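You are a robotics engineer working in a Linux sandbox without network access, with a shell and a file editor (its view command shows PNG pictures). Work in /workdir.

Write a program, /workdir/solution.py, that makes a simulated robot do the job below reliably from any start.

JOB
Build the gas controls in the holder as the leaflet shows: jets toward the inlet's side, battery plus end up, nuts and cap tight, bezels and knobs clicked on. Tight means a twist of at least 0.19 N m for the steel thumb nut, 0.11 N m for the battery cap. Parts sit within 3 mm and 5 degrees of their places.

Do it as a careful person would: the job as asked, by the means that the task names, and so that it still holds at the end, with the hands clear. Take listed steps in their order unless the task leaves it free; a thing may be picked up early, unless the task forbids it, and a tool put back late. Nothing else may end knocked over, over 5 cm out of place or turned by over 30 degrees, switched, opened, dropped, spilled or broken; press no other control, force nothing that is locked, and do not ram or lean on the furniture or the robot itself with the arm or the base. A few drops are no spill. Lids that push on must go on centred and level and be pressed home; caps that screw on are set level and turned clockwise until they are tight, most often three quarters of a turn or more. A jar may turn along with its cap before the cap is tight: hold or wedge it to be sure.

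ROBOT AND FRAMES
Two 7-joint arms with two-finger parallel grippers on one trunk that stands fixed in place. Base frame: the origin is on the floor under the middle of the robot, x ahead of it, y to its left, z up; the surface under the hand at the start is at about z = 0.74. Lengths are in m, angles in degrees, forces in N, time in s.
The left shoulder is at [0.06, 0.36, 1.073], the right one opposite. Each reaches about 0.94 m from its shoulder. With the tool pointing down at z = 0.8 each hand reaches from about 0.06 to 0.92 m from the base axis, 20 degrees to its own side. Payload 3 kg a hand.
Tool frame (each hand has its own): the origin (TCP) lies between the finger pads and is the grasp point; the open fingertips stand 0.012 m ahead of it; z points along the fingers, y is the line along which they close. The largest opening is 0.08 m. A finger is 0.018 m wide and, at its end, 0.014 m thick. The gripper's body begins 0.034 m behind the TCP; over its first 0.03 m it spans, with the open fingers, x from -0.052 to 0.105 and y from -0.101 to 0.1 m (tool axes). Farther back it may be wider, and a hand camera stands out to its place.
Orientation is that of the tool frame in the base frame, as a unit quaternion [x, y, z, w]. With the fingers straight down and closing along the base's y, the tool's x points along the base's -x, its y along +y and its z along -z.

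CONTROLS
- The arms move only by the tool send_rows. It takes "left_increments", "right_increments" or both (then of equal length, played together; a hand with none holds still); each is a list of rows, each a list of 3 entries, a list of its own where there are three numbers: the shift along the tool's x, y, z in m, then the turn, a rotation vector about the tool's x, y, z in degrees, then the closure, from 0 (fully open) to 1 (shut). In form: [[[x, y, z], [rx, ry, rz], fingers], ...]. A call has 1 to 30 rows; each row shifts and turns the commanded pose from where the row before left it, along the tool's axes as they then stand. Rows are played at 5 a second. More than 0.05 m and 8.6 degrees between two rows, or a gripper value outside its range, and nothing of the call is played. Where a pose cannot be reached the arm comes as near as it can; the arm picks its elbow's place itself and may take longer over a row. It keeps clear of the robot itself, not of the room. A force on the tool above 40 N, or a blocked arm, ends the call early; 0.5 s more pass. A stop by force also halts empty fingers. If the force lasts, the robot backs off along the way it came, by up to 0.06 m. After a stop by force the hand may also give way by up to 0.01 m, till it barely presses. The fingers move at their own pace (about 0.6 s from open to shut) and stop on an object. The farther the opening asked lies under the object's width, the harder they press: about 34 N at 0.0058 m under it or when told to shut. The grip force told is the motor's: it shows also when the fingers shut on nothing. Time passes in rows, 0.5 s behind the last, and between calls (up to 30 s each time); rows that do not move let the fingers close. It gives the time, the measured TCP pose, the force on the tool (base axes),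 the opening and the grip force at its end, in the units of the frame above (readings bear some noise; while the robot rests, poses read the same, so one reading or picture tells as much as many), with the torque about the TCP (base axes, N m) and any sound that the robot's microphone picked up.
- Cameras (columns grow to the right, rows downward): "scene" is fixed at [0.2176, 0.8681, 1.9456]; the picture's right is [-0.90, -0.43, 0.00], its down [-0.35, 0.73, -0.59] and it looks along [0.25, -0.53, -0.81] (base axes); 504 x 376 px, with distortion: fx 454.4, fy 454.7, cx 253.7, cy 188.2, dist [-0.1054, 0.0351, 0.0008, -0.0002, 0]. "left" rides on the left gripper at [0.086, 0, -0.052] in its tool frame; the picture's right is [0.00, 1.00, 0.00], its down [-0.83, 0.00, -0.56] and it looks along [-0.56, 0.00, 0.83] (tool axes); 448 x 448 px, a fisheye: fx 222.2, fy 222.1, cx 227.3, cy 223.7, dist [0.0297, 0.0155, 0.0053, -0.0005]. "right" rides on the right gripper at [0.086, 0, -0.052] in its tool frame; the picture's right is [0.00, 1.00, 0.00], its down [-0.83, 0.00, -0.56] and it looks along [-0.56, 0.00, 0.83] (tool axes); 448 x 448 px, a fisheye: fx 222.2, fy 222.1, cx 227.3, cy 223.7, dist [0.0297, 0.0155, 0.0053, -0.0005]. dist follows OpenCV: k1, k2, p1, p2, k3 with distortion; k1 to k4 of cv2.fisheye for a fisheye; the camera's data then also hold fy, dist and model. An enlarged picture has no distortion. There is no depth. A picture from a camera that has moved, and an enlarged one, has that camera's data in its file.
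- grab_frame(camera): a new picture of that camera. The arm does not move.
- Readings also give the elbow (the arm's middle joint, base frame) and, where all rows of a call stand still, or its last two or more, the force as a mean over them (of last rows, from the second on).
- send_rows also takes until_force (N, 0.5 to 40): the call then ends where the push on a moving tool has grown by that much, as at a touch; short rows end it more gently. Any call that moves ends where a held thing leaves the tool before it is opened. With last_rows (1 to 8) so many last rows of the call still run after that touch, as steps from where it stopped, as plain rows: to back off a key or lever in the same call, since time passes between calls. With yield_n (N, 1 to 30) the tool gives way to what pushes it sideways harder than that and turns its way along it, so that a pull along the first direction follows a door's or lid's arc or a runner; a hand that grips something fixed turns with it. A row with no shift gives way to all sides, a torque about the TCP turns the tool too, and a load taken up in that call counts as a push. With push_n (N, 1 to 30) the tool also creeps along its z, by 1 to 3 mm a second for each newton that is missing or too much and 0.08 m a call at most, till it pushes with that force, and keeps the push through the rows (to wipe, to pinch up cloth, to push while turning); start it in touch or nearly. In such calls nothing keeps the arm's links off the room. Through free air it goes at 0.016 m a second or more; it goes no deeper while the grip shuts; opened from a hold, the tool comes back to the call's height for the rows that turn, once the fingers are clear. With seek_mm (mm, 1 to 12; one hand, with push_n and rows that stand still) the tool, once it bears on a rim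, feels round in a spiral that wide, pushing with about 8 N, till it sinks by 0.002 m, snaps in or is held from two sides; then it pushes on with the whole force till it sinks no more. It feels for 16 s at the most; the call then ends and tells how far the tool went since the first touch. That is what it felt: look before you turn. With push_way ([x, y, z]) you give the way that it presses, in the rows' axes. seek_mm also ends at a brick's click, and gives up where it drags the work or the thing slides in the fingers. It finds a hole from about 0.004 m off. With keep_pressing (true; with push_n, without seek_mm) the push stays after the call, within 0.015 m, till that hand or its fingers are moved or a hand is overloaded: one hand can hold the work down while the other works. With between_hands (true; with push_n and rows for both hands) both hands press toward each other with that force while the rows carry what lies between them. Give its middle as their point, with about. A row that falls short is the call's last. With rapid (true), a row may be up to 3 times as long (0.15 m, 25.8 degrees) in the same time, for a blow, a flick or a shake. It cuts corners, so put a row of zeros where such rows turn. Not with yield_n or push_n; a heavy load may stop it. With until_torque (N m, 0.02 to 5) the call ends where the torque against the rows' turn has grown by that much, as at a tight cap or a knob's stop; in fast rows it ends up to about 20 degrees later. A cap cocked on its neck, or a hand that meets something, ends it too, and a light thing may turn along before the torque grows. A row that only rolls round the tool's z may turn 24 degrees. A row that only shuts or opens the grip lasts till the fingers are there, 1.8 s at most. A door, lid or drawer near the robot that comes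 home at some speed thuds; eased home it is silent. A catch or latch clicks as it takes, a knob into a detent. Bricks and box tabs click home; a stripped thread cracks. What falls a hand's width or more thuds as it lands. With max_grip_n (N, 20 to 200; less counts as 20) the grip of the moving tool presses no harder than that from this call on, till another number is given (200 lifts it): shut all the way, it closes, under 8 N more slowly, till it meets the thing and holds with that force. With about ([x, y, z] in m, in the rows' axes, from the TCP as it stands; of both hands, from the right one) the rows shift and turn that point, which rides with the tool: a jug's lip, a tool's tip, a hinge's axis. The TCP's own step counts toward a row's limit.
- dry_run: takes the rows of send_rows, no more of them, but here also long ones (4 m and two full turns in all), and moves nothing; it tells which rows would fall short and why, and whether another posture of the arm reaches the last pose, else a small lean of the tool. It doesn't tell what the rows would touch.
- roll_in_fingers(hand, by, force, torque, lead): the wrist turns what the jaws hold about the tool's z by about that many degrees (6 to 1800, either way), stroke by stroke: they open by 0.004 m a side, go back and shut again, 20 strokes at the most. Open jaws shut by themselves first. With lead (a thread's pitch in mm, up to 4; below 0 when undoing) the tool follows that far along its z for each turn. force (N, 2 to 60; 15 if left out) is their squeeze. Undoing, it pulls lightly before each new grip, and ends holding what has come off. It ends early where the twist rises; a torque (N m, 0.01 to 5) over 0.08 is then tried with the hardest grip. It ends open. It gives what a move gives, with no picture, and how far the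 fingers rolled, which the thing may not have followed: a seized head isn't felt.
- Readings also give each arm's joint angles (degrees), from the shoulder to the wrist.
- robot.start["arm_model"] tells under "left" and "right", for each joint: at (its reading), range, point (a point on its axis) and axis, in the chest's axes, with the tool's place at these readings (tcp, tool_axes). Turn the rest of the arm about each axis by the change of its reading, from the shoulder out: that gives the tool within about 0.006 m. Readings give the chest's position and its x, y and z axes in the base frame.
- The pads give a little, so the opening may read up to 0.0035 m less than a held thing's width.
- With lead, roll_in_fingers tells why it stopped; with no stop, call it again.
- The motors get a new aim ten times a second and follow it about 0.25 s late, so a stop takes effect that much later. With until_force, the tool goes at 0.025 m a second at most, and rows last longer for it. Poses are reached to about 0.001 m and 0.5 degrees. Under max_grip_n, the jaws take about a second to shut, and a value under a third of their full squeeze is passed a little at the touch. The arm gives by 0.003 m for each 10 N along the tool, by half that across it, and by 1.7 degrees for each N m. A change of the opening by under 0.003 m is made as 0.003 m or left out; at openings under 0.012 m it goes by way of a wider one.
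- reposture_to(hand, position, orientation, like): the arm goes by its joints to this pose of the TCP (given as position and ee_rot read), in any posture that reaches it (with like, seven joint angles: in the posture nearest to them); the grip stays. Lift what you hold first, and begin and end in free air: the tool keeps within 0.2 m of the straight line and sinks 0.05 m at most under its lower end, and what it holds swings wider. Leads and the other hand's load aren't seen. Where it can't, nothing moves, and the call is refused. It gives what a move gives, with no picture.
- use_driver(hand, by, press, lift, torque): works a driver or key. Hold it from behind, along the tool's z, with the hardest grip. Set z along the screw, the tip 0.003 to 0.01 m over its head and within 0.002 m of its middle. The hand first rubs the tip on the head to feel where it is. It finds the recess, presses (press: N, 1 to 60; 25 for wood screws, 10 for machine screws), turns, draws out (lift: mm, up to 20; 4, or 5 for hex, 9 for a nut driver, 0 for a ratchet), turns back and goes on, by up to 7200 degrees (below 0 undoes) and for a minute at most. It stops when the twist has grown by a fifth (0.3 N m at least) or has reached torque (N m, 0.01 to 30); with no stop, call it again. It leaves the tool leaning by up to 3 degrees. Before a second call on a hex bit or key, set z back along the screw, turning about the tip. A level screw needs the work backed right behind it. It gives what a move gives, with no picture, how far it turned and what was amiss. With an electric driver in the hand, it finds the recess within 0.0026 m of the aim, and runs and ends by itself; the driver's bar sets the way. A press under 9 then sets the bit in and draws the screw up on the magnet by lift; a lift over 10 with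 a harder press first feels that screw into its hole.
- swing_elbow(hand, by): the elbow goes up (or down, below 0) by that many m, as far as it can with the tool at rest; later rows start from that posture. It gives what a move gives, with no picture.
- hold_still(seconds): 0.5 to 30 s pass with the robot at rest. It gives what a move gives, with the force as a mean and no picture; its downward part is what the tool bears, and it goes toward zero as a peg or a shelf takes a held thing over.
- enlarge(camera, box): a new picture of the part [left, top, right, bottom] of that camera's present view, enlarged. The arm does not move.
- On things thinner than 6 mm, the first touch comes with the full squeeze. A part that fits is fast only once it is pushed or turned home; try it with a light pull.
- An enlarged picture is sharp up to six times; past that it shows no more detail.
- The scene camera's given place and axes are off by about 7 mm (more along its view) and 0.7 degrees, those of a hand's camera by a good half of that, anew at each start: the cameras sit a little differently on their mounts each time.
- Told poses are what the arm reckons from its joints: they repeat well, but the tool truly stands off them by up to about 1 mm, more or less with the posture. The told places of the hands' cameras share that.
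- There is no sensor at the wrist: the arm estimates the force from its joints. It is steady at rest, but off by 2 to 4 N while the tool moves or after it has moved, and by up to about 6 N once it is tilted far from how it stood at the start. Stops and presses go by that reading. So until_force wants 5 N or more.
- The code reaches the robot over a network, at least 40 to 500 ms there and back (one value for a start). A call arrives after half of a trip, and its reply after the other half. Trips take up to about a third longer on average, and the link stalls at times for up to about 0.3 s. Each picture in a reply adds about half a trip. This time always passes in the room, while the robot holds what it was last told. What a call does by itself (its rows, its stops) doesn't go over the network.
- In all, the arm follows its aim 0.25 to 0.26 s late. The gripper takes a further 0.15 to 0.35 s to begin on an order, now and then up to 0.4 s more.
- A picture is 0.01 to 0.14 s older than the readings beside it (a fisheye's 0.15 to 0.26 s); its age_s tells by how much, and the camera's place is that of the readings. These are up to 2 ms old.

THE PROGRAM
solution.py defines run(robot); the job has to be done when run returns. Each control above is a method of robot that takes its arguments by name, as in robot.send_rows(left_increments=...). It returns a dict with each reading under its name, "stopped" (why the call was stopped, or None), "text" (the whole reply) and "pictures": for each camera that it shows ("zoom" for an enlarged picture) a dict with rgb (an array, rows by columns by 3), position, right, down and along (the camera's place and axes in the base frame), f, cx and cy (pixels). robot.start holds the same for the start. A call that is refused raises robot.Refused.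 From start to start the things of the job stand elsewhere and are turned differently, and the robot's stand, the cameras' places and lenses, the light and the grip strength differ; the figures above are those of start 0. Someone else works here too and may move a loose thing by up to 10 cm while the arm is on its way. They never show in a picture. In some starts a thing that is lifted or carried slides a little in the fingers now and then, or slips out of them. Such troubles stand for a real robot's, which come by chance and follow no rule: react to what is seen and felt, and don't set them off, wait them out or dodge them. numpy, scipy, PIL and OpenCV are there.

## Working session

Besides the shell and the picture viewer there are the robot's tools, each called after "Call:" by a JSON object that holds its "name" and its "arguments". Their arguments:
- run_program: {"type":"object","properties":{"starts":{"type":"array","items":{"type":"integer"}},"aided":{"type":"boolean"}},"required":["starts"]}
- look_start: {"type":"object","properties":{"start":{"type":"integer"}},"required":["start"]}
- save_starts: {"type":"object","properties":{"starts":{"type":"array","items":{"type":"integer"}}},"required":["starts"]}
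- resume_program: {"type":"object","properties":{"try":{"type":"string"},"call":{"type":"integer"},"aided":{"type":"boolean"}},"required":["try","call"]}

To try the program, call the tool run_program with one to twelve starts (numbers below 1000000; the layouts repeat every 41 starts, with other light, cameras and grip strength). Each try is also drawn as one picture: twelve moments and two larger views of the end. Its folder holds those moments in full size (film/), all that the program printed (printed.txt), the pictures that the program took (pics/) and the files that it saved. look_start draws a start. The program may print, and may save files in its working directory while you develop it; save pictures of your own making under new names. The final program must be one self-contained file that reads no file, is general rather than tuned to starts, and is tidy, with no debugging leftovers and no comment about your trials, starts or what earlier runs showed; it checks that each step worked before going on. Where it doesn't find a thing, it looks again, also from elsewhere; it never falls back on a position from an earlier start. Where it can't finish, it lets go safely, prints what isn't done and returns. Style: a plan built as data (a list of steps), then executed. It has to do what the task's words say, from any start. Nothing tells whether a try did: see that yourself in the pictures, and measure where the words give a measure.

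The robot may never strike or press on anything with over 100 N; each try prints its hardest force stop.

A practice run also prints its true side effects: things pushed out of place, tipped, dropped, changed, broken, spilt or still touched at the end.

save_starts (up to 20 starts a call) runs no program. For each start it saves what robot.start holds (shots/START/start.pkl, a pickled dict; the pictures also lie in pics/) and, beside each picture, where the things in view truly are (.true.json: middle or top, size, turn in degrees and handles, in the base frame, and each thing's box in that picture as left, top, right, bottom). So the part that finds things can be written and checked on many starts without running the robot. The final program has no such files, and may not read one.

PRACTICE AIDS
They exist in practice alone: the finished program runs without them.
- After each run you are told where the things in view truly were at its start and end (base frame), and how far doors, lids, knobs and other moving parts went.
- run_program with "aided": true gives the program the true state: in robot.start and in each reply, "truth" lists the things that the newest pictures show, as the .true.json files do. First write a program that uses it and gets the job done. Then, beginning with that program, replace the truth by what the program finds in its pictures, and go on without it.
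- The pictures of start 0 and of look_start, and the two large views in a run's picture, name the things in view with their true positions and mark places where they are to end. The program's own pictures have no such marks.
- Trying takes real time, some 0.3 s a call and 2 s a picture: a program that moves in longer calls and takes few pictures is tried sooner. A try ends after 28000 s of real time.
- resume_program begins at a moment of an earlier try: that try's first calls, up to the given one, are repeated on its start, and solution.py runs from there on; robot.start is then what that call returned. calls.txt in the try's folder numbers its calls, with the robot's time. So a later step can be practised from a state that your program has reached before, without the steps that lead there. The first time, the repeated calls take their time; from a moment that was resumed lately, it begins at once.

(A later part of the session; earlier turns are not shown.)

```bash
cd /workdir; cat src/40_arm.py src/60_bench.py
```

```text
# ---------------------------------------------------------------- an arm with its hand and camera

DOWN = turn("y", 180)
CAMERA = shift(0.0864, 0, -0.052) @ turn("z", 90) @ turn("x", -34.21)
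OPEN = 0.08


class Trouble(Exception):
    """A step did not go as planned."""


def twist_and_swing(t):
    """A tool's orientation as a turn about the vertical (degrees) and then a lean (rotation vector)."""
    lean = swing(-UP, t[:3, 2])
    return heading(-(lean[:3, :3].T @ t[:3, 0])), rotation_vector(lean)


def upright(tool):
    """A tool's pose without its lean."""
    return pose(tool[:3, 3]) @ turn("z", twist_and_swing(tool)[0]) @ DOWN


class Kinematics:
    """The arm's joints, for judging many poses at once."""

    def __init__(self, start, hand):
        model = start["arm_model"][hand]
        chest = pose(start["chest position"], np.array(start["chest axes"]).T)
        self.zero = np.radians(model["at"])
        self.limits = np.radians(model["range"])
        self.points = apply(chest, model["point"])
        self.axes = unit(np.array(model["axis"]) @ chest[:3, :3].T)
        self.tool = chest @ pose(model["tcp"], np.array(model["tool_axes"]).T)
        self.shoulder = self.points[0]
        self.side = self.axes[0, 2]

    def forward(self, q):
        """Tool poses, and each joint's point and axis, for joint angles q (n, 7)."""
        t = np.tile(np.eye(4), (len(q), 1, 1))
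        points, axes = [], []
        for j in range(7):
            points.append(t[:, :3, :3] @ self.points[j] + t[:, :3, 3])
            axes.append(t[:, :3, :3] @ self.axes[j])
            step = np.tile(np.eye(4), (len(q), 1, 1))
            step[:, :3, :3] = Rotation.from_rotvec(np.outer(q[:, j] - self.zero[j], self.axes[j])).as_matrix()
            step[:, :3, 3] = self.points[j] - step[:, :3, :3] @ self.points[j]
            t = t @ step
        return t @ self.tool, np.stack(points, 1), np.stack(axes, 1)

    def solve(self, goals):
        """Elbow-up joint angles for the poses, and whether they reach them within the joints' ranges, with a bent wrist."""
        goals = np.asarray(goals)
        out = goals[:, :3, 3] - self.shoulder
        q = np.tile(np.radians([0, 10, 0, 105, 0, 65, 0.0]), (len(goals), 1))
        q[:, 0] = self.side * np.arctan2(out[:, 1], out[:, 0])
        q[:, 6] = q[:, 0] - self.side * np.arctan2(-goals[:, 1, 1], goals[:, 0, 1]) - self.side * np.pi / 2
        rest = np.array([0, 0, 0.3, 0, 0, 0, 0])
        for _ in range(24):
            t, points, axes = self.forward(q)
            turns = Rotation.from_matrix(goals[:, :3, :3] @ t[:, :3, :3].transpose(0, 2, 1)).as_rotvec()
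            error = np.c_[goals[:, :3, 3] - t[:, :3, 3], 0.3 * turns]
            if np.abs(error).max() < 0.2 * MM:
                break
            jacobian = np.concatenate([np.cross(axes, t[:, None, :3, 3] - points), 0.3 * axes], 2)
            normal = jacobian @ jacobian.transpose(0, 2, 1) + np.diag(1e-4 + rest ** 2)
            step = np.linalg.solve(normal, jacobian @ error[..., None] - (rest ** 2 * q)[..., None])[..., 0]
            q = q + step / np.maximum(np.abs(step).max(1, keepdims=True) / 0.5, 1)
            q[:, 3] = np.maximum(q[:, 3], np.radians(31))
        middle = self.limits[6].mean()
        q[:, 6] = (q[:, 6] - middle + np.pi) % (2 * np.pi) - np.pi + middle
        inside = ((q > self.limits[:, 0] + 0.06) & (q < self.limits[:, 1] - 0.06)).all(1)
        inside &= (q[:, 5] > np.radians(8)) & (np.abs(q[:, 4]) < np.radians(110))
        clear_of_trunk = (goals[:, 0] @ CAMERA[:, 3] > 0.26) & (goals[:, 0, 3] > 0.26)
        return q, inside & clear_of_trunk & (np.linalg.norm(error, axis=1) < 0.5 * MM)

    def wrist_room(self, q, things):
        """How far the housing of the wrist's bend keeps from the table and the things, in the worst of these postures."""
        _, points, axes = self.forward(q)
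        core = np.vstack([points[:, 5] + along * axes[:, 5] for along in (-0.01, 0.035, 0.078)])
        near = [thing.skin for thing in things if thing.shape.depth(apply(inverse(thing.at), core)).min() < 0.09]
        return min([core[:, 2].min() - TABLE] + [cdist(core, skin).min() for skin in near]) - 0.055


class Arm:
    """Moves one hand, keeps track of its commanded pose and of what it holds, and takes its pictures."""

    def __init__(self, robot, hand):
        self.robot, self.hand = robot, hand
        self.kinematics = Kinematics(robot.start, hand)
        self.lens = robot.start["pictures"][hand]
        self.mount, self.grey = np.eye(4), np.median(self.lens["rgb"], axis=(0, 1))
        self.aim = View(self.lens).told @ inverse(CAMERA)
        self.reply, self.bias = robot.start, np.zeros(3)
        self.opening = OPEN
        self.held, self.sounds, self.mishaps = None, "", []
        self.rest = pose((0.36, np.sign(self.kinematics.shoulder[1]) * 0.52, 1.1)) @ DOWN

    def read(self, name):
        return np.array(self.reply[f"{self.hand}_{name}"], float)

    @property
    def measured(self):
        return pose(self.read("position") + self.bias, Rotation.from_quat(self.read("ee_rot")).as_matrix())

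    @property
    def gap(self):
        return float(self.read("finger_gap"))

    def call(self, control, **arguments):
        try:
            return getattr(self.robot, control)(**arguments)
        except self.robot.Refused as refusal:
            raise Trouble(f"{control} was refused: {refusal}") from refusal

    def reaches(self, poses):
        return self.kinematics.solve(poses)[1]

    def rows(self, poses):
        rows, last = [], self.aim
        for t in poses:
            step = inverse(last) @ t
            closure = float(np.clip(1 - self.opening / OPEN, 0, 1))
            rows.append([step[:3, 3].tolist(), np.degrees(rotation_vector(step)).tolist(), closure])
            last = t
        return {f"{self.hand}_increments": rows}

    def follow(self, poses, **options):
        """Play the poses as rows. Gives the reason of a stop, or None."""
        for first in range(0, len(poses), 30):
            batch = poses[first:first + 30]
            self.reply = self.call("send_rows", **self.rows(batch), **options)
            self.aim = batch[-1]
            self.sounds += self.reply.get("heard") or ""
            if self.reply["stopped"] or "push_n" in options or "is now the measured" in self.reply["text"]:
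                self.aim = self.measured
            if self.reply["stopped"]:
                return self.reply["stopped"]
        return None

    def command(self, control, **options):
        """Run one of the robot's own motions."""
        self.reply = self.call(control, hand=self.hand, **options)
        self.aim = self.measured

    def path(self, goals, step=0.04, degrees=8.0):
        """Poses from the commanded one through the goals, turning the way round that the wrist allows."""
        q, _ = self.kinematics.solve([self.aim, *goals])
        q[0] = np.radians(self.read("joint angles"))
        wrist = np.degrees(q[:, 0] - q[:, 6]) * self.kinematics.side
        poses = []
        for a, b, expected in zip([self.aim, *goals], goals, np.diff(wrist)):
            (twist, lean), (twist_b, lean_b) = twist_and_swing(a), twist_and_swing(b)
            by = wrap(twist_b - twist)
            by = expected + wrap(by - expected) if abs(by) > 15 or abs(expected) > 270 else by
            sweep = abs(by) + np.degrees(np.linalg.norm(lean_b - lean))
            count = int(max(1, np.ceil(distance(a, b) / step), np.ceil(sweep / degrees)))
            for k in np.arange(1, count + 1) / count:
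                leaning = pose(a[:3, 3] + k * (b[:3, 3] - a[:3, 3]), cv2.Rodrigues(lean + k * (lean_b - lean))[0])
                poses.append(leaning @ turn("z", twist + k * by) @ DOWN)
        return poses

    def move(self, *goals, step=0.04):
        """Go through the goals in free air, and come to rest at the last."""
        for way in (goals, goals[-1:]):
            stopped = self.follow(self.path(way, step) + [goals[-1]] * 3)
            if not stopped and distance(self.measured, goals[-1]) < 3 * MM:
                return
            self.aim = self.measured
            if stopped:
                break
        raise Trouble(f"the {self.hand} hand did not get there ({stopped or 'out of reach'})")

    def home_in(self, goal, way):
        """Come to a pose along a direction, in ever shorter legs, each of which makes up for the error of the last."""
        for left in (9, 5, 2, 0):
            leg = pose(-way * left * MM) @ goal
            if self.follow(self.path([leg], 4 * MM) + [leg], until_force=9) or "leant on" in self.reply["text"]:
                self.mishaps.append(goal)
                raise Trouble(f"the {self.hand} hand met something")
            if left:
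                self.aim = self.measured

    def press(self, depth, force, step=1.5 * MM):
        """Go down by depth at most, till the push has grown by force. Tells whether it did."""
        count = int(np.ceil(depth / step))
        poses = [shift(0, 0, -depth * k / count) @ self.aim for k in range(1, count + 1)]
        return bool(self.follow(poses, until_force=force))

    def bear_down(self, poses, force, **options):
        """Keep pushing down with a force while the poses are played."""
        return self.follow(poses, push_n=force, push_way=(-UP @ self.aim[:3, :3]).tolist(), **options)

    def seek(self):
        """Press down and feel round for a hole. Tells whether one was felt."""
        return bool(self.bear_down([self.aim] * 5, 10, seek_mm=3))

    def set_opening(self, opening):
        self.opening = opening
        self.follow([self.aim] * 5)

    def faces(self, point):
        return angle_between(apply(inverse(self.aim @ CAMERA), point), UP) < 56

    def look(self, point, half):
        """An enlarged picture that spans half metres to each side of the point."""
        local = apply(inverse(self.aim @ CAMERA @ self.mount), point)
        flat = (local[:2] + [[-half, 0], [half, 0]]) / max(local[2], 0.02)
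        reach = np.maximum(np.linalg.norm(flat, axis=1, keepdims=True), 1e-9)
        angle = np.arctan(reach)
        bent = angle * np.polyval([*self.lens["dist"][::-1], 1], angle ** 2)
        (left, a), (right, b) = flat / reach * bent * self.lens["f"] + (self.lens["cx"], self.lens["cy"])
        left, row = np.clip([left, (a + b) / 2 - 8], 0, self.lens["rgb"].shape[0] - 41)
        box = [left, row, np.clip(right, left + 40, self.lens["rgb"].shape[1] - 1), row + 16]
        view = View(self.call("enlarge", camera=self.hand, box=list(map(float, box)))["pictures"]["zoom"], self.mount, self.grey)
        view.blockers = gripper(view.tool, max(self.gap, self.held.width if self.held else 0))
        self.bias += 0.15 * (view.tool - self.measured)[:3, 3]
        return view


# ---------------------------------------------------------------- knowing where everything is

class Bench:
    """The two arms, and what is known of the things on the table."""

    def __init__(self, robot):
        self.arms = [Arm(robot, hand) for hand in HANDS]
        self.things = []
        self.holder = None

    def others(self, *things):
        return [thing for thing in self.things if thing not in things]

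    def nearest_arm(self, point):
        return min(self.arms, key=lambda arm: np.linalg.norm(point - arm.kinematics.shoulder))

    def missing(self, kinds):
        return [kind for kind in kinds if sum(thing.kind is kind for thing in self.things) < kind.count]

    def travel(self, arm, goal):
        """Bring a hand to a pose by a clear way, with the other hand at rest."""
        for other in self.arms:
            if other is not arm and goal is not arm.rest and distance(other.aim, other.rest) > 0.01:
                self.travel(other, other.rest)
        arm.move(*plan_route(arm, goal, self.others(arm.held and arm.held.thing)))
        if abs(arm.read("joint angles")[2]) > 35 and headroom(arm, goal) > 0.08:
            arm.command("swing_elbow", by=0.2)
            arm.move(goal)

    def go_on(self, arm, stops):
        """Bring an empty hand to the next of the stops to which it has a clear way."""
        arm.opening = OPEN
        for stop in islice(stops, 3):
            with suppress(Trouble):
                return self.travel(arm, stop)
        return self.travel(arm, next(stops))

    def find_holder(self):
        """Find the holder by its two blue seats."""
        for (x, y), arm in product(((0.6, 0.04), (0.6, 0.25), (0.6, -0.2), (0.45, 0.0), (0.8, 0.0)), self.arms):
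            centre = np.array([x, y, TABLE])
            self.go_on(arm, vantages(arm, centre, 0.45, []))
            view = arm.look(centre, 0.36)
            view.grey = arm.grey = np.median(view.rgb, axis=(0, 1))
            blue = view.has_paint(np.indices(view.rgb.shape[:2]).T, "blue").T
            _, _, sizes, middles = cv2.connectedComponentsWithStats(blue.T.astype(np.uint8))
            seats = view.on_level(middles[1:][sizes[1:, cv2.CC_STAT_AREA] > 100], TABLE + 0.032)
            for a, b in product(seats, seats):
                if a[1] > b[1] and abs(np.linalg.norm(a - b) - 2 * SEAT * MM) < 0.025:
                    guess = pose(((a + b) / 2 * (1, 1, 0)) + TABLE * UP) @ turn("z", heading(b - a))
                    match = find_flat(HOLDER, 12 * MM, guess, 0.02, np.arange(-3, 3.1, 1), [view], [])
                    if match.support > 0.25 and match.likeness > 0.6:
                        self.holder = Thing(HOLDER, match.thing.at, loose=False)
                        self.things.append(self.holder)
                        return
        raise Trouble("the holder was not found")

    def calibrate(self, arm):
        """Find how the hand's camera sits, from pictures of the nearer seat."""
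        side = np.sign(arm.kinematics.shoulder[1])
        seat, views = apply(self.holder.at, (-side * SEAT * MM, 0, 0.03)), []
        for yaw, lean, slope in ((0, -25, 0), (0, 0, 5), (0, 22, 35), (60, 0, 30), (-50, -22, 10), (-70, 15, 35),
                                 (-140, 0, 30), (-150, -20, 5)):
            offset = apply(turn("z", yaw * side) @ turn("y", -slope), 0.24 * UP)
            tool = sight(seat, offset, yaw * side, lean)
            tool = shift(0, 0, max(0.0, 0.11 - headroom(arm, tool))) @ tool
            with suppress(Trouble):
                if arm.reaches([tool])[0]:
                    self.travel(arm, tool)
                    views.append(arm.look(seat, 0.055))
        arm.mount, at, support = fit_mount(HOLDER.shape, self.holder.at, views)
        if support < 0.25:
            raise Trouble(f"the {arm.hand} camera does not see the holder clearly")
        self.holder.at = at

    def patches(self):
        return [apply(self.holder.at, (x, y, 0)) for x in (-0.45, -0.15, 0.15, 0.45)
                for y in ((-0.12, 0.2) if x in (-0.45, 0.15) else (0.2, -0.12))]

    def find_large_things(self, kinds, first=(-0.05, 0.0)):
        views = []
        for centre in self.patches():
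            arm = self.nearest_arm(centre)
            with suppress(Trouble):
                self.go_on(arm, vantages(arm, centre, 0.36, self.things, first))
                views.append((arm, arm.look(centre, 0.21)))
        for arm in {seer for seer, _ in views}:
            grey = np.median([view.rgb[::4, ::4] for seer, view in views if seer is arm], axis=(0, 1, 2))
            arm.grey[:] = grey
            for view in [view for seer, view in views if seer is arm]:
                view.grey = grey
        for kind in kinds:
            level, near, reach, turns = LARGE_THINGS[kind]
            match = find_flat(kind, level * MM, self.holder.at @ near, reach, turns, [view for _, view in views], self.things)
            if match.good:
                match.thing.loose = bool(kind.grips)
                self.things.append(match.thing)

    def scan(self, centre, half=0.2, least=0.02, first=(-0.05, 0.0)):
        """Look over a patch of the table from two places: strike off the parts that are gone, and add the new ones."""
        arm = self.nearest_arm(centre)
        stops = vantages(arm, centre, 0.24 + half / 2, self.things, first)
        self.go_on(arm, stops)
        wide = arm.look(centre, half)
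        for thing in [t for t in self.things if t.loose and t.kind in SMALL_PARTS]:
            blockers = self.others(thing)
            if np.abs(thing.middle - centre).max() < half * 0.9 and wide.shows(thing.corners, blockers).mean() > 0.9:
                match = judge(thing.kind, thing.at, [wide], blockers, (2, 1.2, 0.7), (0, 1))
                if match.support < 0.25 or match.likeness < 0.45 or distance(match.thing.at, thing.at) > 5 * MM:
                    self.things.remove(thing)
        spots = [spot for spot in unexplained(wide, self.things, self.holder.at, least) if np.abs(spot - centre).max() < half]
        if spots:
            views = [arm.look(spot, 0.062) for spot in spots]
            self.go_on(arm, stops)
            for spot, view in zip(spots, views):
                thing = identify(spot, [view, arm.look(spot, 0.062)], self.things)
                if thing:
                    self.things.append(thing)

    def search(self, kinds, rounds=3):
        """Look over the whole table while any of the kinds is missing, each round from elsewhere and for fainter signs."""
        for least, first in ((0.014, (-0.12, 0.12)), (0.009, (-0.12, -0.12)), (0.005, (0.0, 0.0)))[:rounds]:
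            large = [kind for kind in self.missing(kinds) if kind in LARGE_THINGS]
            if large:
                self.find_large_things(large, first)
            alike = [thing.middle for thing in self.things if thing.kind in self.missing(kinds)]
            for centre in sorted(self.patches(), key=lambda c: sum(np.linalg.norm(c - middle) for middle in alike)):
                with suppress(Trouble):
                    if any(kind in SMALL_PARTS for kind in self.missing(kinds)):
                        self.scan(centre, least=least, first=first)

    def survey(self):
        """Find the holder, set the cameras right by it, and list what is on the table. Tells whether the first two worked."""
        self.things = []
        try:
            self.find_holder()
            for arm in self.arms:
                self.calibrate(arm)
        except Trouble as trouble:
            print(trouble)
            return False
        self.find_large_things(list(LARGE_THINGS))
        self.search(LARGE_THINGS, rounds=2)
        for centre in self.patches():
            with suppress(Trouble):
                self.scan(centre)
        self.search(SMALL_PARTS, rounds=1)
        return True


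# For each: the height of its face (mm), where on the bench it belongs, how far from there to look, and at what turns.
LARGE_THINGS = {STRIP: (20, shift(0, 0.03), 0.33, range(0, 360, 2)),
                MANIFOLD: (20, shift(0, 0.0), 0.33, range(0, 360, 2)),
                PEG_BOARD: (14, shift(-0.335, 0.02), 0.25, range(-46, 47, 2)),
                PLAIN_BOARD: (14, shift(0.335, 0.02), 0.25, range(-46, 47, 2)),
                LEAFLET: (0, shift(0, 0.28), 0.22, range(-20, 21))}
```

```bash
cd /workdir; cat src/50_planning.py
```

```text
# ---------------------------------------------------------------- planning grasps and ways

BACK_OFF = 0.045
MOST_LEAN = 56
LEAST_ROOM = 1.2 * MM
PULL = 0.045


def clearance(points, things, most=0.02):
    """About how far the points keep from the table and the things."""
    least = min(most, points[:, 2].min() - TABLE)
    low, high = points.min(0), points.max(0)
    for thing in things:
        shape, middle = thing.shape, thing.middle
        if np.linalg.norm(middle - np.clip(middle, low, high)) < shape.radius + most:
            local = apply(inverse(thing.at), points)
            near = ((local > shape.low - most) & (local < shape.high + most)).all(1)
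            if near.any():
                least = min(least, shape.depth(local[near]).min())
    return least


def hand_points(tool, opening):
    return np.vstack([apply(at, shape.skin) for shape, at in [*gripper(tool, opening), (WRIST, tool)]])


def over_table(tools, opening):
    """How high the hand's lowest corner is over the table, at one pose or many."""
    corners = np.vstack([PALM.corners, WRIST.corners, *((FINGER.corners + (0, opening / 2, 0)) * (1, s, 1) for s in (1, -1))])
    return (tools[..., 2, :3] @ corners.T).min(-1) + tools[..., 2, 3] - TABLE


@dataclass(eq=False)
class Hold:
    """A way to hold a thing: the tool's pose in the thing's frame, and how far it slants off the thing's axis."""
    thing: Thing
    tool: np.ndarray
    width: float
    slant: float = 0.0
    cost: float = 0.0
    opening: float = OPEN

    def __post_init__(self):
        self.as_taken = self.tool

    def carried(self, tool):
        """The thing as it is when the tool is at this pose."""
        return Thing(self.thing.kind, tool @ inverse(self.tool))

    def fits(self, gap):
        """Whether shut jaws that stand this far apart have the thing between them."""
        return -4.5 * MM < gap - self.width < 1.5 * MM


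def holds(thing, slants, endwise=False):
    """All ways to hold a thing from above with one of these slants, and if asked endwise too."""
    level = heading(thing.at[2, :2]) if thing.tilt > 5 else 0.0
    found = []
    for grip in [grip for grip in thing.kind.grips if endwise or not grip.endwise]:
        angles = np.array(list(product(grip.turns or level + np.arange(0, 360, 15), (90, -90) if grip.endwise else slants)))
        tools = np.tile(shift(grip.x * MM, 0, grip.z * MM), (len(angles), 1, 1))
        tools[:, :3, :3] = Rotation.from_euler("ZY", angles, degrees=True).as_matrix()
        tools = tools @ DOWN @ turn("z", 90 * grip.endwise)
        _, rolls, rises = (thing.at @ tools)[:, 2, :3].T
        leans, rooms = np.degrees(np.arccos(np.clip(-rises, -1, 1))), over_table(thing.at @ tools, grip.width * MM + 0.007)
        for i in np.flatnonzero((leans < MOST_LEAN) & (np.abs(rolls) < 0.45)):
            slant, cost = angles[i, 1], grip.cost + leans[i] / 25 + abs(rolls[i]) * 6
            out = unit(thing.at[2, :3] - tools[i, :3, 1] * rolls[i]) if slant else UP
            found += [Hold(thing, pose(out * higher * MM) @ tools[i], grip.width * MM, slant, cost + extra)
                      for higher, extra in ((0, 0), (3, 0.3), (5.5, 0.8), (8, 2), (10, 4))
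                      if rooms[i] + higher * MM * (thing.at[2, :3] @ out) > LEAST_ROOM]
    return found


def crowding(room):
    """The cost of working with little room."""
    return np.inf if room < LEAST_ROOM else max(0.0, 3.5 - room / MM) ** 2 / 2 + max(0.0, 8 - room / MM) / 8


def hand_cost(arm, tool, opening, things):
    """The cost of having the hand at a pose, by its room there, by how freely the arm moves, and by mishaps."""
    cost = crowding(clearance(hand_points(tool, opening), things, 8 * MM))
    if cost == np.inf:
        return cost
    q, reached = arm.kinematics.solve([tool, tool @ shift(0, 0, -BACK_OFF), shift(0, 0, 0.045) @ tool, shift(0, 0, 0.11) @ tool])
    if not reached[:3].all() or arm.kinematics.wrist_room(q[:1], things) < 6 * MM:
        return np.inf
    cost += 3 * sum(distance(tool, other) < 0.012 and angle_apart(tool, other) < 12 for other in arm.mishaps)
    return cost + 3 * (not reached[3]) + max(0.0, np.degrees(abs(q[0, 4])) - 60) / 20


def pick_cost(arm, hold, things):
    """The cost of taking a thing this way; sets the opening to come with."""
    own = hand_points(hold.tool, hold.width)
    own = own[(np.linalg.norm(own - hold.thing.shape.middle, axis=1) < hold.thing.shape.radius)]
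    if hold.thing.shape.depth(own).min(initial=0) < -0.3 * MM:
        return np.inf
    tool, costs = hold.thing.at @ hold.tool, {}
    for spare, extra in ((0.014, 0.0), (0.007, 1.0)):
        opening = min(hold.width + spare, OPEN)
        costs[opening] = extra + hand_cost(arm, tool, opening, things)
        if costs[opening] <= 1.0:
            break
    hold.opening = min(costs, key=costs.get)
    on_the_way = np.vstack([hand_points(tool @ shift(0, 0, -back), hold.opening) for back in (0.015, 0.03, BACK_OFF)])
    return costs[hold.opening] if clearance(on_the_way, [*things, hold.thing], 2 * MM) > MM else np.inf


@dataclass
class Transfer:
    """An arm takes a thing with a hold, and brings the tool to a pose."""
    arm: Arm
    hold: Hold
    tool: np.ndarray
    cost: float


def cheapest(transfers, things, place_cost):
    """The best of the transfers once the room at both ends is counted in, or None."""
    best, picks = None, {}
    for transfer in sorted(transfers, key=lambda t: t.cost):
        if best and transfer.cost > best.cost - 0.5:
            break
        if transfer.hold not in picks:
            picks[transfer.hold] = pick_cost(transfer.arm, transfer.hold, things)
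        transfer.cost += picks[transfer.hold]
        if transfer.cost < (best.cost if best else np.inf):
            transfer.cost += place_cost(transfer)
            if transfer.cost < (best.cost if best else np.inf):
                best = transfer
    return best


def reachable_holds(arm, thing, slants, endwise=False):
    in_range = np.linalg.norm((thing.middle - arm.kinematics.shoulder)[:2]) < 0.9 + thing.shape.radius
    found = holds(thing, slants, endwise) if in_range else []
    if not found:
        return []
    return [hold for hold, reached in zip(found, arm.reaches([thing.at @ hold.tool for hold in found])) if reached]


def facing_cost(arm, tool):
    """The cost of a tool turned far from the way that the arm points."""
    return abs(wrap(heading(tool[:3, 1]) - 90 - heading(tool[:3, 3] - arm.kinematics.shoulder))) / 180


def plan_fitting(arm, thing, step, target, things):
    """A transfer that takes a thing straight to its place, or None."""
    transfers = []
    for hold in reachable_holds(arm, thing, step.slants):
        tools = [target @ hold.tool] if thing.kind.keyed else [
            target @ turn("z", spin - heading(hold.tool[:3, 1]) + 90) @ hold.tool for spin in step.spins]
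        cost = hold.cost + facing_cost(arm, thing.at @ hold.tool)
        transfers += [Transfer(arm, hold, tool, cost + facing_cost(arm, tool)) for tool in tools]
    reached = arm.reaches([transfer.tool for transfer in transfers]) if transfers else []
    return cheapest([transfer for transfer, ok in zip(transfers, reached) if ok], things,
                    lambda t: hand_cost(arm, shift(0, 0, step.let_go * MM) @ t.tool, t.hold.width + 0.01, things))


def plan_pulling(arms, strip, things):
    """An arm, and a pose just over the strip's near edge from which its shut fingertips can pull it nearer, or None."""
    options, near_side = [], -np.sign(strip.at[0, 1])
    for arm, x in product(arms, (160, 70, 0, -70, -160)):
        spot = apply(strip.at, np.array((x, 20 * near_side, 20.6)) * MM)
        for yaw, lean in product(heading(spot - arm.kinematics.shoulder) + np.array((0, -15, 15)), (0, 10, 20, 30)):
            tool = pose(spot + 0.02 * UP) @ turn("z", yaw) @ turn("y", -lean) @ DOWN
            options.append((abs(x - 160) / 50 + lean / 25, arm, tool))
    for _, arm, tool in sorted(options, key=lambda option: option[0]):
        if all(hand_cost(arm, shift(-by) @ tool, 0.0, [*things, strip]) < 2 for by in (0, PULL)):
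            return arm, tool
    return None


def free_spots(arms, thing, holder, things):
    """Places on the table to put a thing down, each with its cost: roomy ones that both hands reach come first."""
    spots = []
    for x, y in product(np.arange(-0.4, 0.41, 0.03), np.arange(-0.21, 0.2, 0.03)):
        spot = apply(holder, (x, y, 0))
        farthest = max(np.linalg.norm((spot - arm.kinematics.shoulder)[:2]) for arm in arms)
        if spot[0] > 0.33 and farthest < 0.76:
            room = min(other.shape.depth(apply(inverse(other.at), spot + np.outer((0.01, 0.03), UP))).min() for other in things)
            if room > min(thing.shape.radius, 0.04) + 0.012:
                spots.append((max(0.0, 0.11 - room) * 40 + max(0.0, farthest - 0.62) * 15, spot))
    chosen = []
    for cost, spot in sorted(spots, key=lambda s: s[0]):
        if all(np.linalg.norm(spot - other) > 0.05 for _, other in chosen):
            chosen.append((cost, spot))
    return chosen[:10]


def settings(arm, thing, tilt):
    """Transfers that leave a thing on the table with this tilt (None: as it is), so far on the base's axis."""
    slants = np.arange(-180, 180, 10.0 if thing.tilt < 10 or tilt is None else 5.0)
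    if tilt is not None:
        slants = slants[np.abs(np.abs(slants) - tilt) < MOST_LEAN + thing.kind.askew]
    transfers = []
    for hold in reachable_holds(arm, thing, slants, tilt is None):
        if tilt is None:
            tools = [(0.0, thing.at @ hold.tool)]
        else:
            square = hold.slant - np.sign(hold.slant) * tilt
            tools = [(4 * share, turn("y", square - np.sign(square) * share * thing.kind.askew) @ DOWN)
                     for share in (0, 0.33, 0.67, 1) if share == 0 or abs(square) > 25]
        cost, corners = hold.cost + facing_cost(arm, thing.at @ hold.tool), apply(inverse(hold.tool), thing.shape.corners)
        for extra, tool in tools:
            lean = angle_between(tool[:3, 2], -UP)
            tool[:3, 3] = *-tool[:2, :3] @ corners.mean(0), TABLE - (corners @ tool[2, :3]).min()
            room = over_table(tool, hold.width + 0.01)
            if lean < MOST_LEAN and room > LEAST_ROOM:
                transfers.append(Transfer(arm, hold, tool, cost + lean / 25 + extra))
                if room > 4 * MM:
                    break
    return transfers


def plan_setting_down(arms, thing, tilt, holder, things, useful, around=None):
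    """A transfer that leaves a thing with this tilt (None: as it is) at a free spot where it is useful, or None.

    around lists the things that are in the way where it is taken, if these are not all.
    """
    spots, verdicts = free_spots(arms, thing, holder, things), {}

    def is_useful(body):
        way = body.at[:3, 2] if abs(body.tilt - 90) < 45 else body.at[:3, 0] * thing.kind.keyed
        key = (*body.middle[:2].round(2), round(heading(way) / 30))
        if key not in verdicts:
            verdicts[key] = useful(body)
        return verdicts[key]

    def place(transfer):
        arm, hold = transfer.arm, transfer.hold
        options = [(cost, pose(spot * (1, 1, 0)) @ turn("z", spin) @ transfer.tool)
                   for cost, spot in spots for spin in range(0, 360, 30)]
        reached = arm.reaches([tool for _, tool in options])
        options = [(cost + facing_cost(arm, tool), tool) for (cost, tool), ok in zip(options, reached) if ok]
        for cost, tool in sorted(options, key=lambda option: option[0])[:40]:
            body = hold.carried(tool)
            if clearance(body.skin + 0.01 * UP, things) > 8 * MM:
                cost += hand_cost(arm, tool, hold.width + 0.01, things)
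                if cost < np.inf and is_useful(settled(body)):
                    transfer.tool = tool
                    return cost
        return np.inf

    return cheapest([t for arm in arms if spots for t in settings(arm, thing, tilt)], around or things, place)


def can_set(arms, thing, tilt, things):
    """Whether a thing can be taken, with room to spare, in a way that allows to leave it with this tilt."""
    return any(pick_cost(arm, transfer.hold, things) < 3
               for arm in arms for transfer in sorted(settings(arm, thing, tilt), key=lambda t: t.cost)[:400])


def settled(thing):
    """A thing that was let go a little askew, as it comes to rest on the table."""
    axis = thing.at[:3, 2]
    rest = UP * np.sign(axis[2]) if abs(axis[2]) > 0.7 else unit(axis * (1, 1, 0))
    pivot = thing.corners[thing.corners[:, 2].argmin()]
    at = about(pivot, swing(axis, rest)) @ thing.at
    return Thing(thing.kind, shift(0, 0, TABLE - apply(at, thing.shape.corners)[:, 2].min()) @ at)


def crowders(transfer, things):
    """The loose things that leave the hand too little room at either end of a transfer."""
    hold = transfer.hold
    points = np.vstack([hand_points(tool @ shift(0, 0, -back), hold.opening)
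                        for tool in (hold.thing.at @ hold.tool, transfer.tool) for back in (0, 0.02, BACK_OFF)])
    points = points[points[:, 2] > TABLE + 5 * MM]
    return [thing for thing in things if thing.loose and clearance(points, [thing]) < 4 * MM]


def lies_under(thing, part):
    """Whether a thing is on or right beside the patch that a part is to cover."""
    local = apply(inverse(part.at), thing.skin)[:, :2]
    return ((local > part.shape.low[:2] - 0.012) & (local < part.shape.high[:2] + 0.012)).all(1).any()


def room_along(arm, poses, things):
    """The least room that the hand and its load have at these poses."""
    opening, least = max(arm.gap, arm.opening), 0.02
    for tool in poses:
        points = hand_points(tool, opening)
        if arm.held:
            points = np.vstack([points, apply(arm.held.carried(tool).at, arm.held.thing.shape.skin)])
        least = min(least, clearance(points, things))
    return least


def headroom(arm, tool):
    """How high the hand and its load are over the table."""
    load = arm.held.carried(tool).corners[:, 2].min() - TABLE if arm.held else np.inf
    return min(over_table(tool, OPEN), load)


def eased(arm, tool, share):
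    """A pose moved by a share of the way to where the arm is neither stretched nor folded."""
    out = (tool[:3, 3] - arm.kinematics.shoulder) * (1, 1, 0)
    by = unit(out) * np.clip(np.linalg.norm(out), 0.45, 0.62) - out
    by[0] = max(by[0], 0.45 - tool[0, 3])
    return pose(share * by) @ tool


def routes(arm, goal):
    """Ways to a goal, as lists of poses to pass: the straight one if it is short, then ever higher and wider ones."""
    start = arm.aim
    if distance(start, goal) < 0.16 and angle_apart(start, goal) < 17:
        yield [goal]
    for height in (0.1, 0.14, 0.17, 0.22, 0.28):
        a, b = (shift(0, 0, max(0.0, height - headroom(arm, t))) @ t for t in (start, goal))
        yield [a, b, goal]
        for share in (0.3, 1.0):
            easy_a, easy_b = eased(arm, a, share), eased(arm, b, share)
            yield [easy_a, easy_b, goal]
            yield [a, pose(easy_b[:3, 3], a[:3, :3]), easy_b, goal]
            yield [a, easy_a, pose(easy_a[:3, 3], b[:3, :3]), b, goal]
            yield [a, easy_a, easy_b, b, goal]
        yield [a, upright(eased(arm, a, 1.0)), upright(eased(arm, b, 1.0)), b, goal]


def plan_route(arm, goal, things):
    """The first of the routes that is in reach and has room: little at its ends, if need be, and more between them."""
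    ends = [(end, room_along(arm, [end], things) - 2 * MM) for end in (arm.aim, goal)]
    for route in routes(arm, goal):
        poses = arm.path(route, 0.02, 5)
        q, reached = arm.kinematics.solve(poses)
        if reached[2:].all() and arm.kinematics.wrist_room(q, things) > 2 * MM:
            wanted = [min(0.012, *(room + max(0.0, distance(tool, end) - 0.05) / 5 for end, room in ends)) for tool in poses]
            if all(room_along(arm, [tool], things) > least for tool, least in zip(poses, wanted)):
                return route
    raise Trouble(f"no clear way for the {arm.hand} hand")


def sight(point, offset, yaw, lean):
    """The tool's pose that puts its camera at an offset from a point."""
    attitude = turn("z", yaw) @ turn("y", lean) @ DOWN
    return pose(point + offset - apply(attitude, CAMERA[:3, 3])) @ attitude


def vantages(arm, point, height, things, first=(-0.05, 0.0)):
    """Poses from which the camera sees a point well: one near the offset first, then each well apart from the others."""
    options = []
    for x, y, yaw, lean in product(np.arange(-1.2, 0.4, 0.2), np.arange(-0.8, 0.9, 0.2), (-45, 0, 45), (-25, 0, 20)):
        offset = np.array([x, y, 1.0]) * height
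        tool = sight(point, offset, yaw, lean)
        aside = angle_between((tool @ CAMERA)[:3, 2], -offset)
        if aside < 24:
            options.append((tool, offset[:2], aside / 600 + abs(yaw) / 2000 + abs(lean) / 2000))
    options = [option for option, reached in zip(options, arm.reaches([tool for tool, _, _ in options])) if reached]
    used = []

    def cost(option):
        _, offset, extra = option
        if not used:
            return extra + np.linalg.norm(offset - first)
        return extra + 0.4 * np.linalg.norm(offset) - min(np.linalg.norm(offset - used, axis=1).min(), 0.6 * height)

    while True:
        best = next((option for option in sorted(options, key=cost) if room_along(arm, option[:1], things) > 0.015), None)
        if not best:
            raise Trouble(f"the {arm.hand} hand finds no place to look from")
        used.append(best[1])
        yield best[0]


def viewpoints(arm, tool, point, things):
    """Two poses from which to see a point that the tool is to work at: one well apart, one just short of the tool's."""
    near = tool @ shift(0, 0, -BACK_OFF)
    for offset in ((-0.08, 0, -0.11), (-0.04, 0.07, -0.1), (-0.04, -0.07, -0.1), (0, 0.08, -0.08), (0, -0.08, -0.08),
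                   (-0.04, 0, -0.13), (0.03, 0.09, -0.12), (0.03, -0.09, -0.12), (0, 0, -0.13), (0, 0, -0.09)):
        far = tool @ shift(*offset)
        if arm.reaches([far])[0] and room_along(arm, [far], things) > 0.012:
            return far, near
    return next(vantages(arm, point, 0.2, things)), near
```

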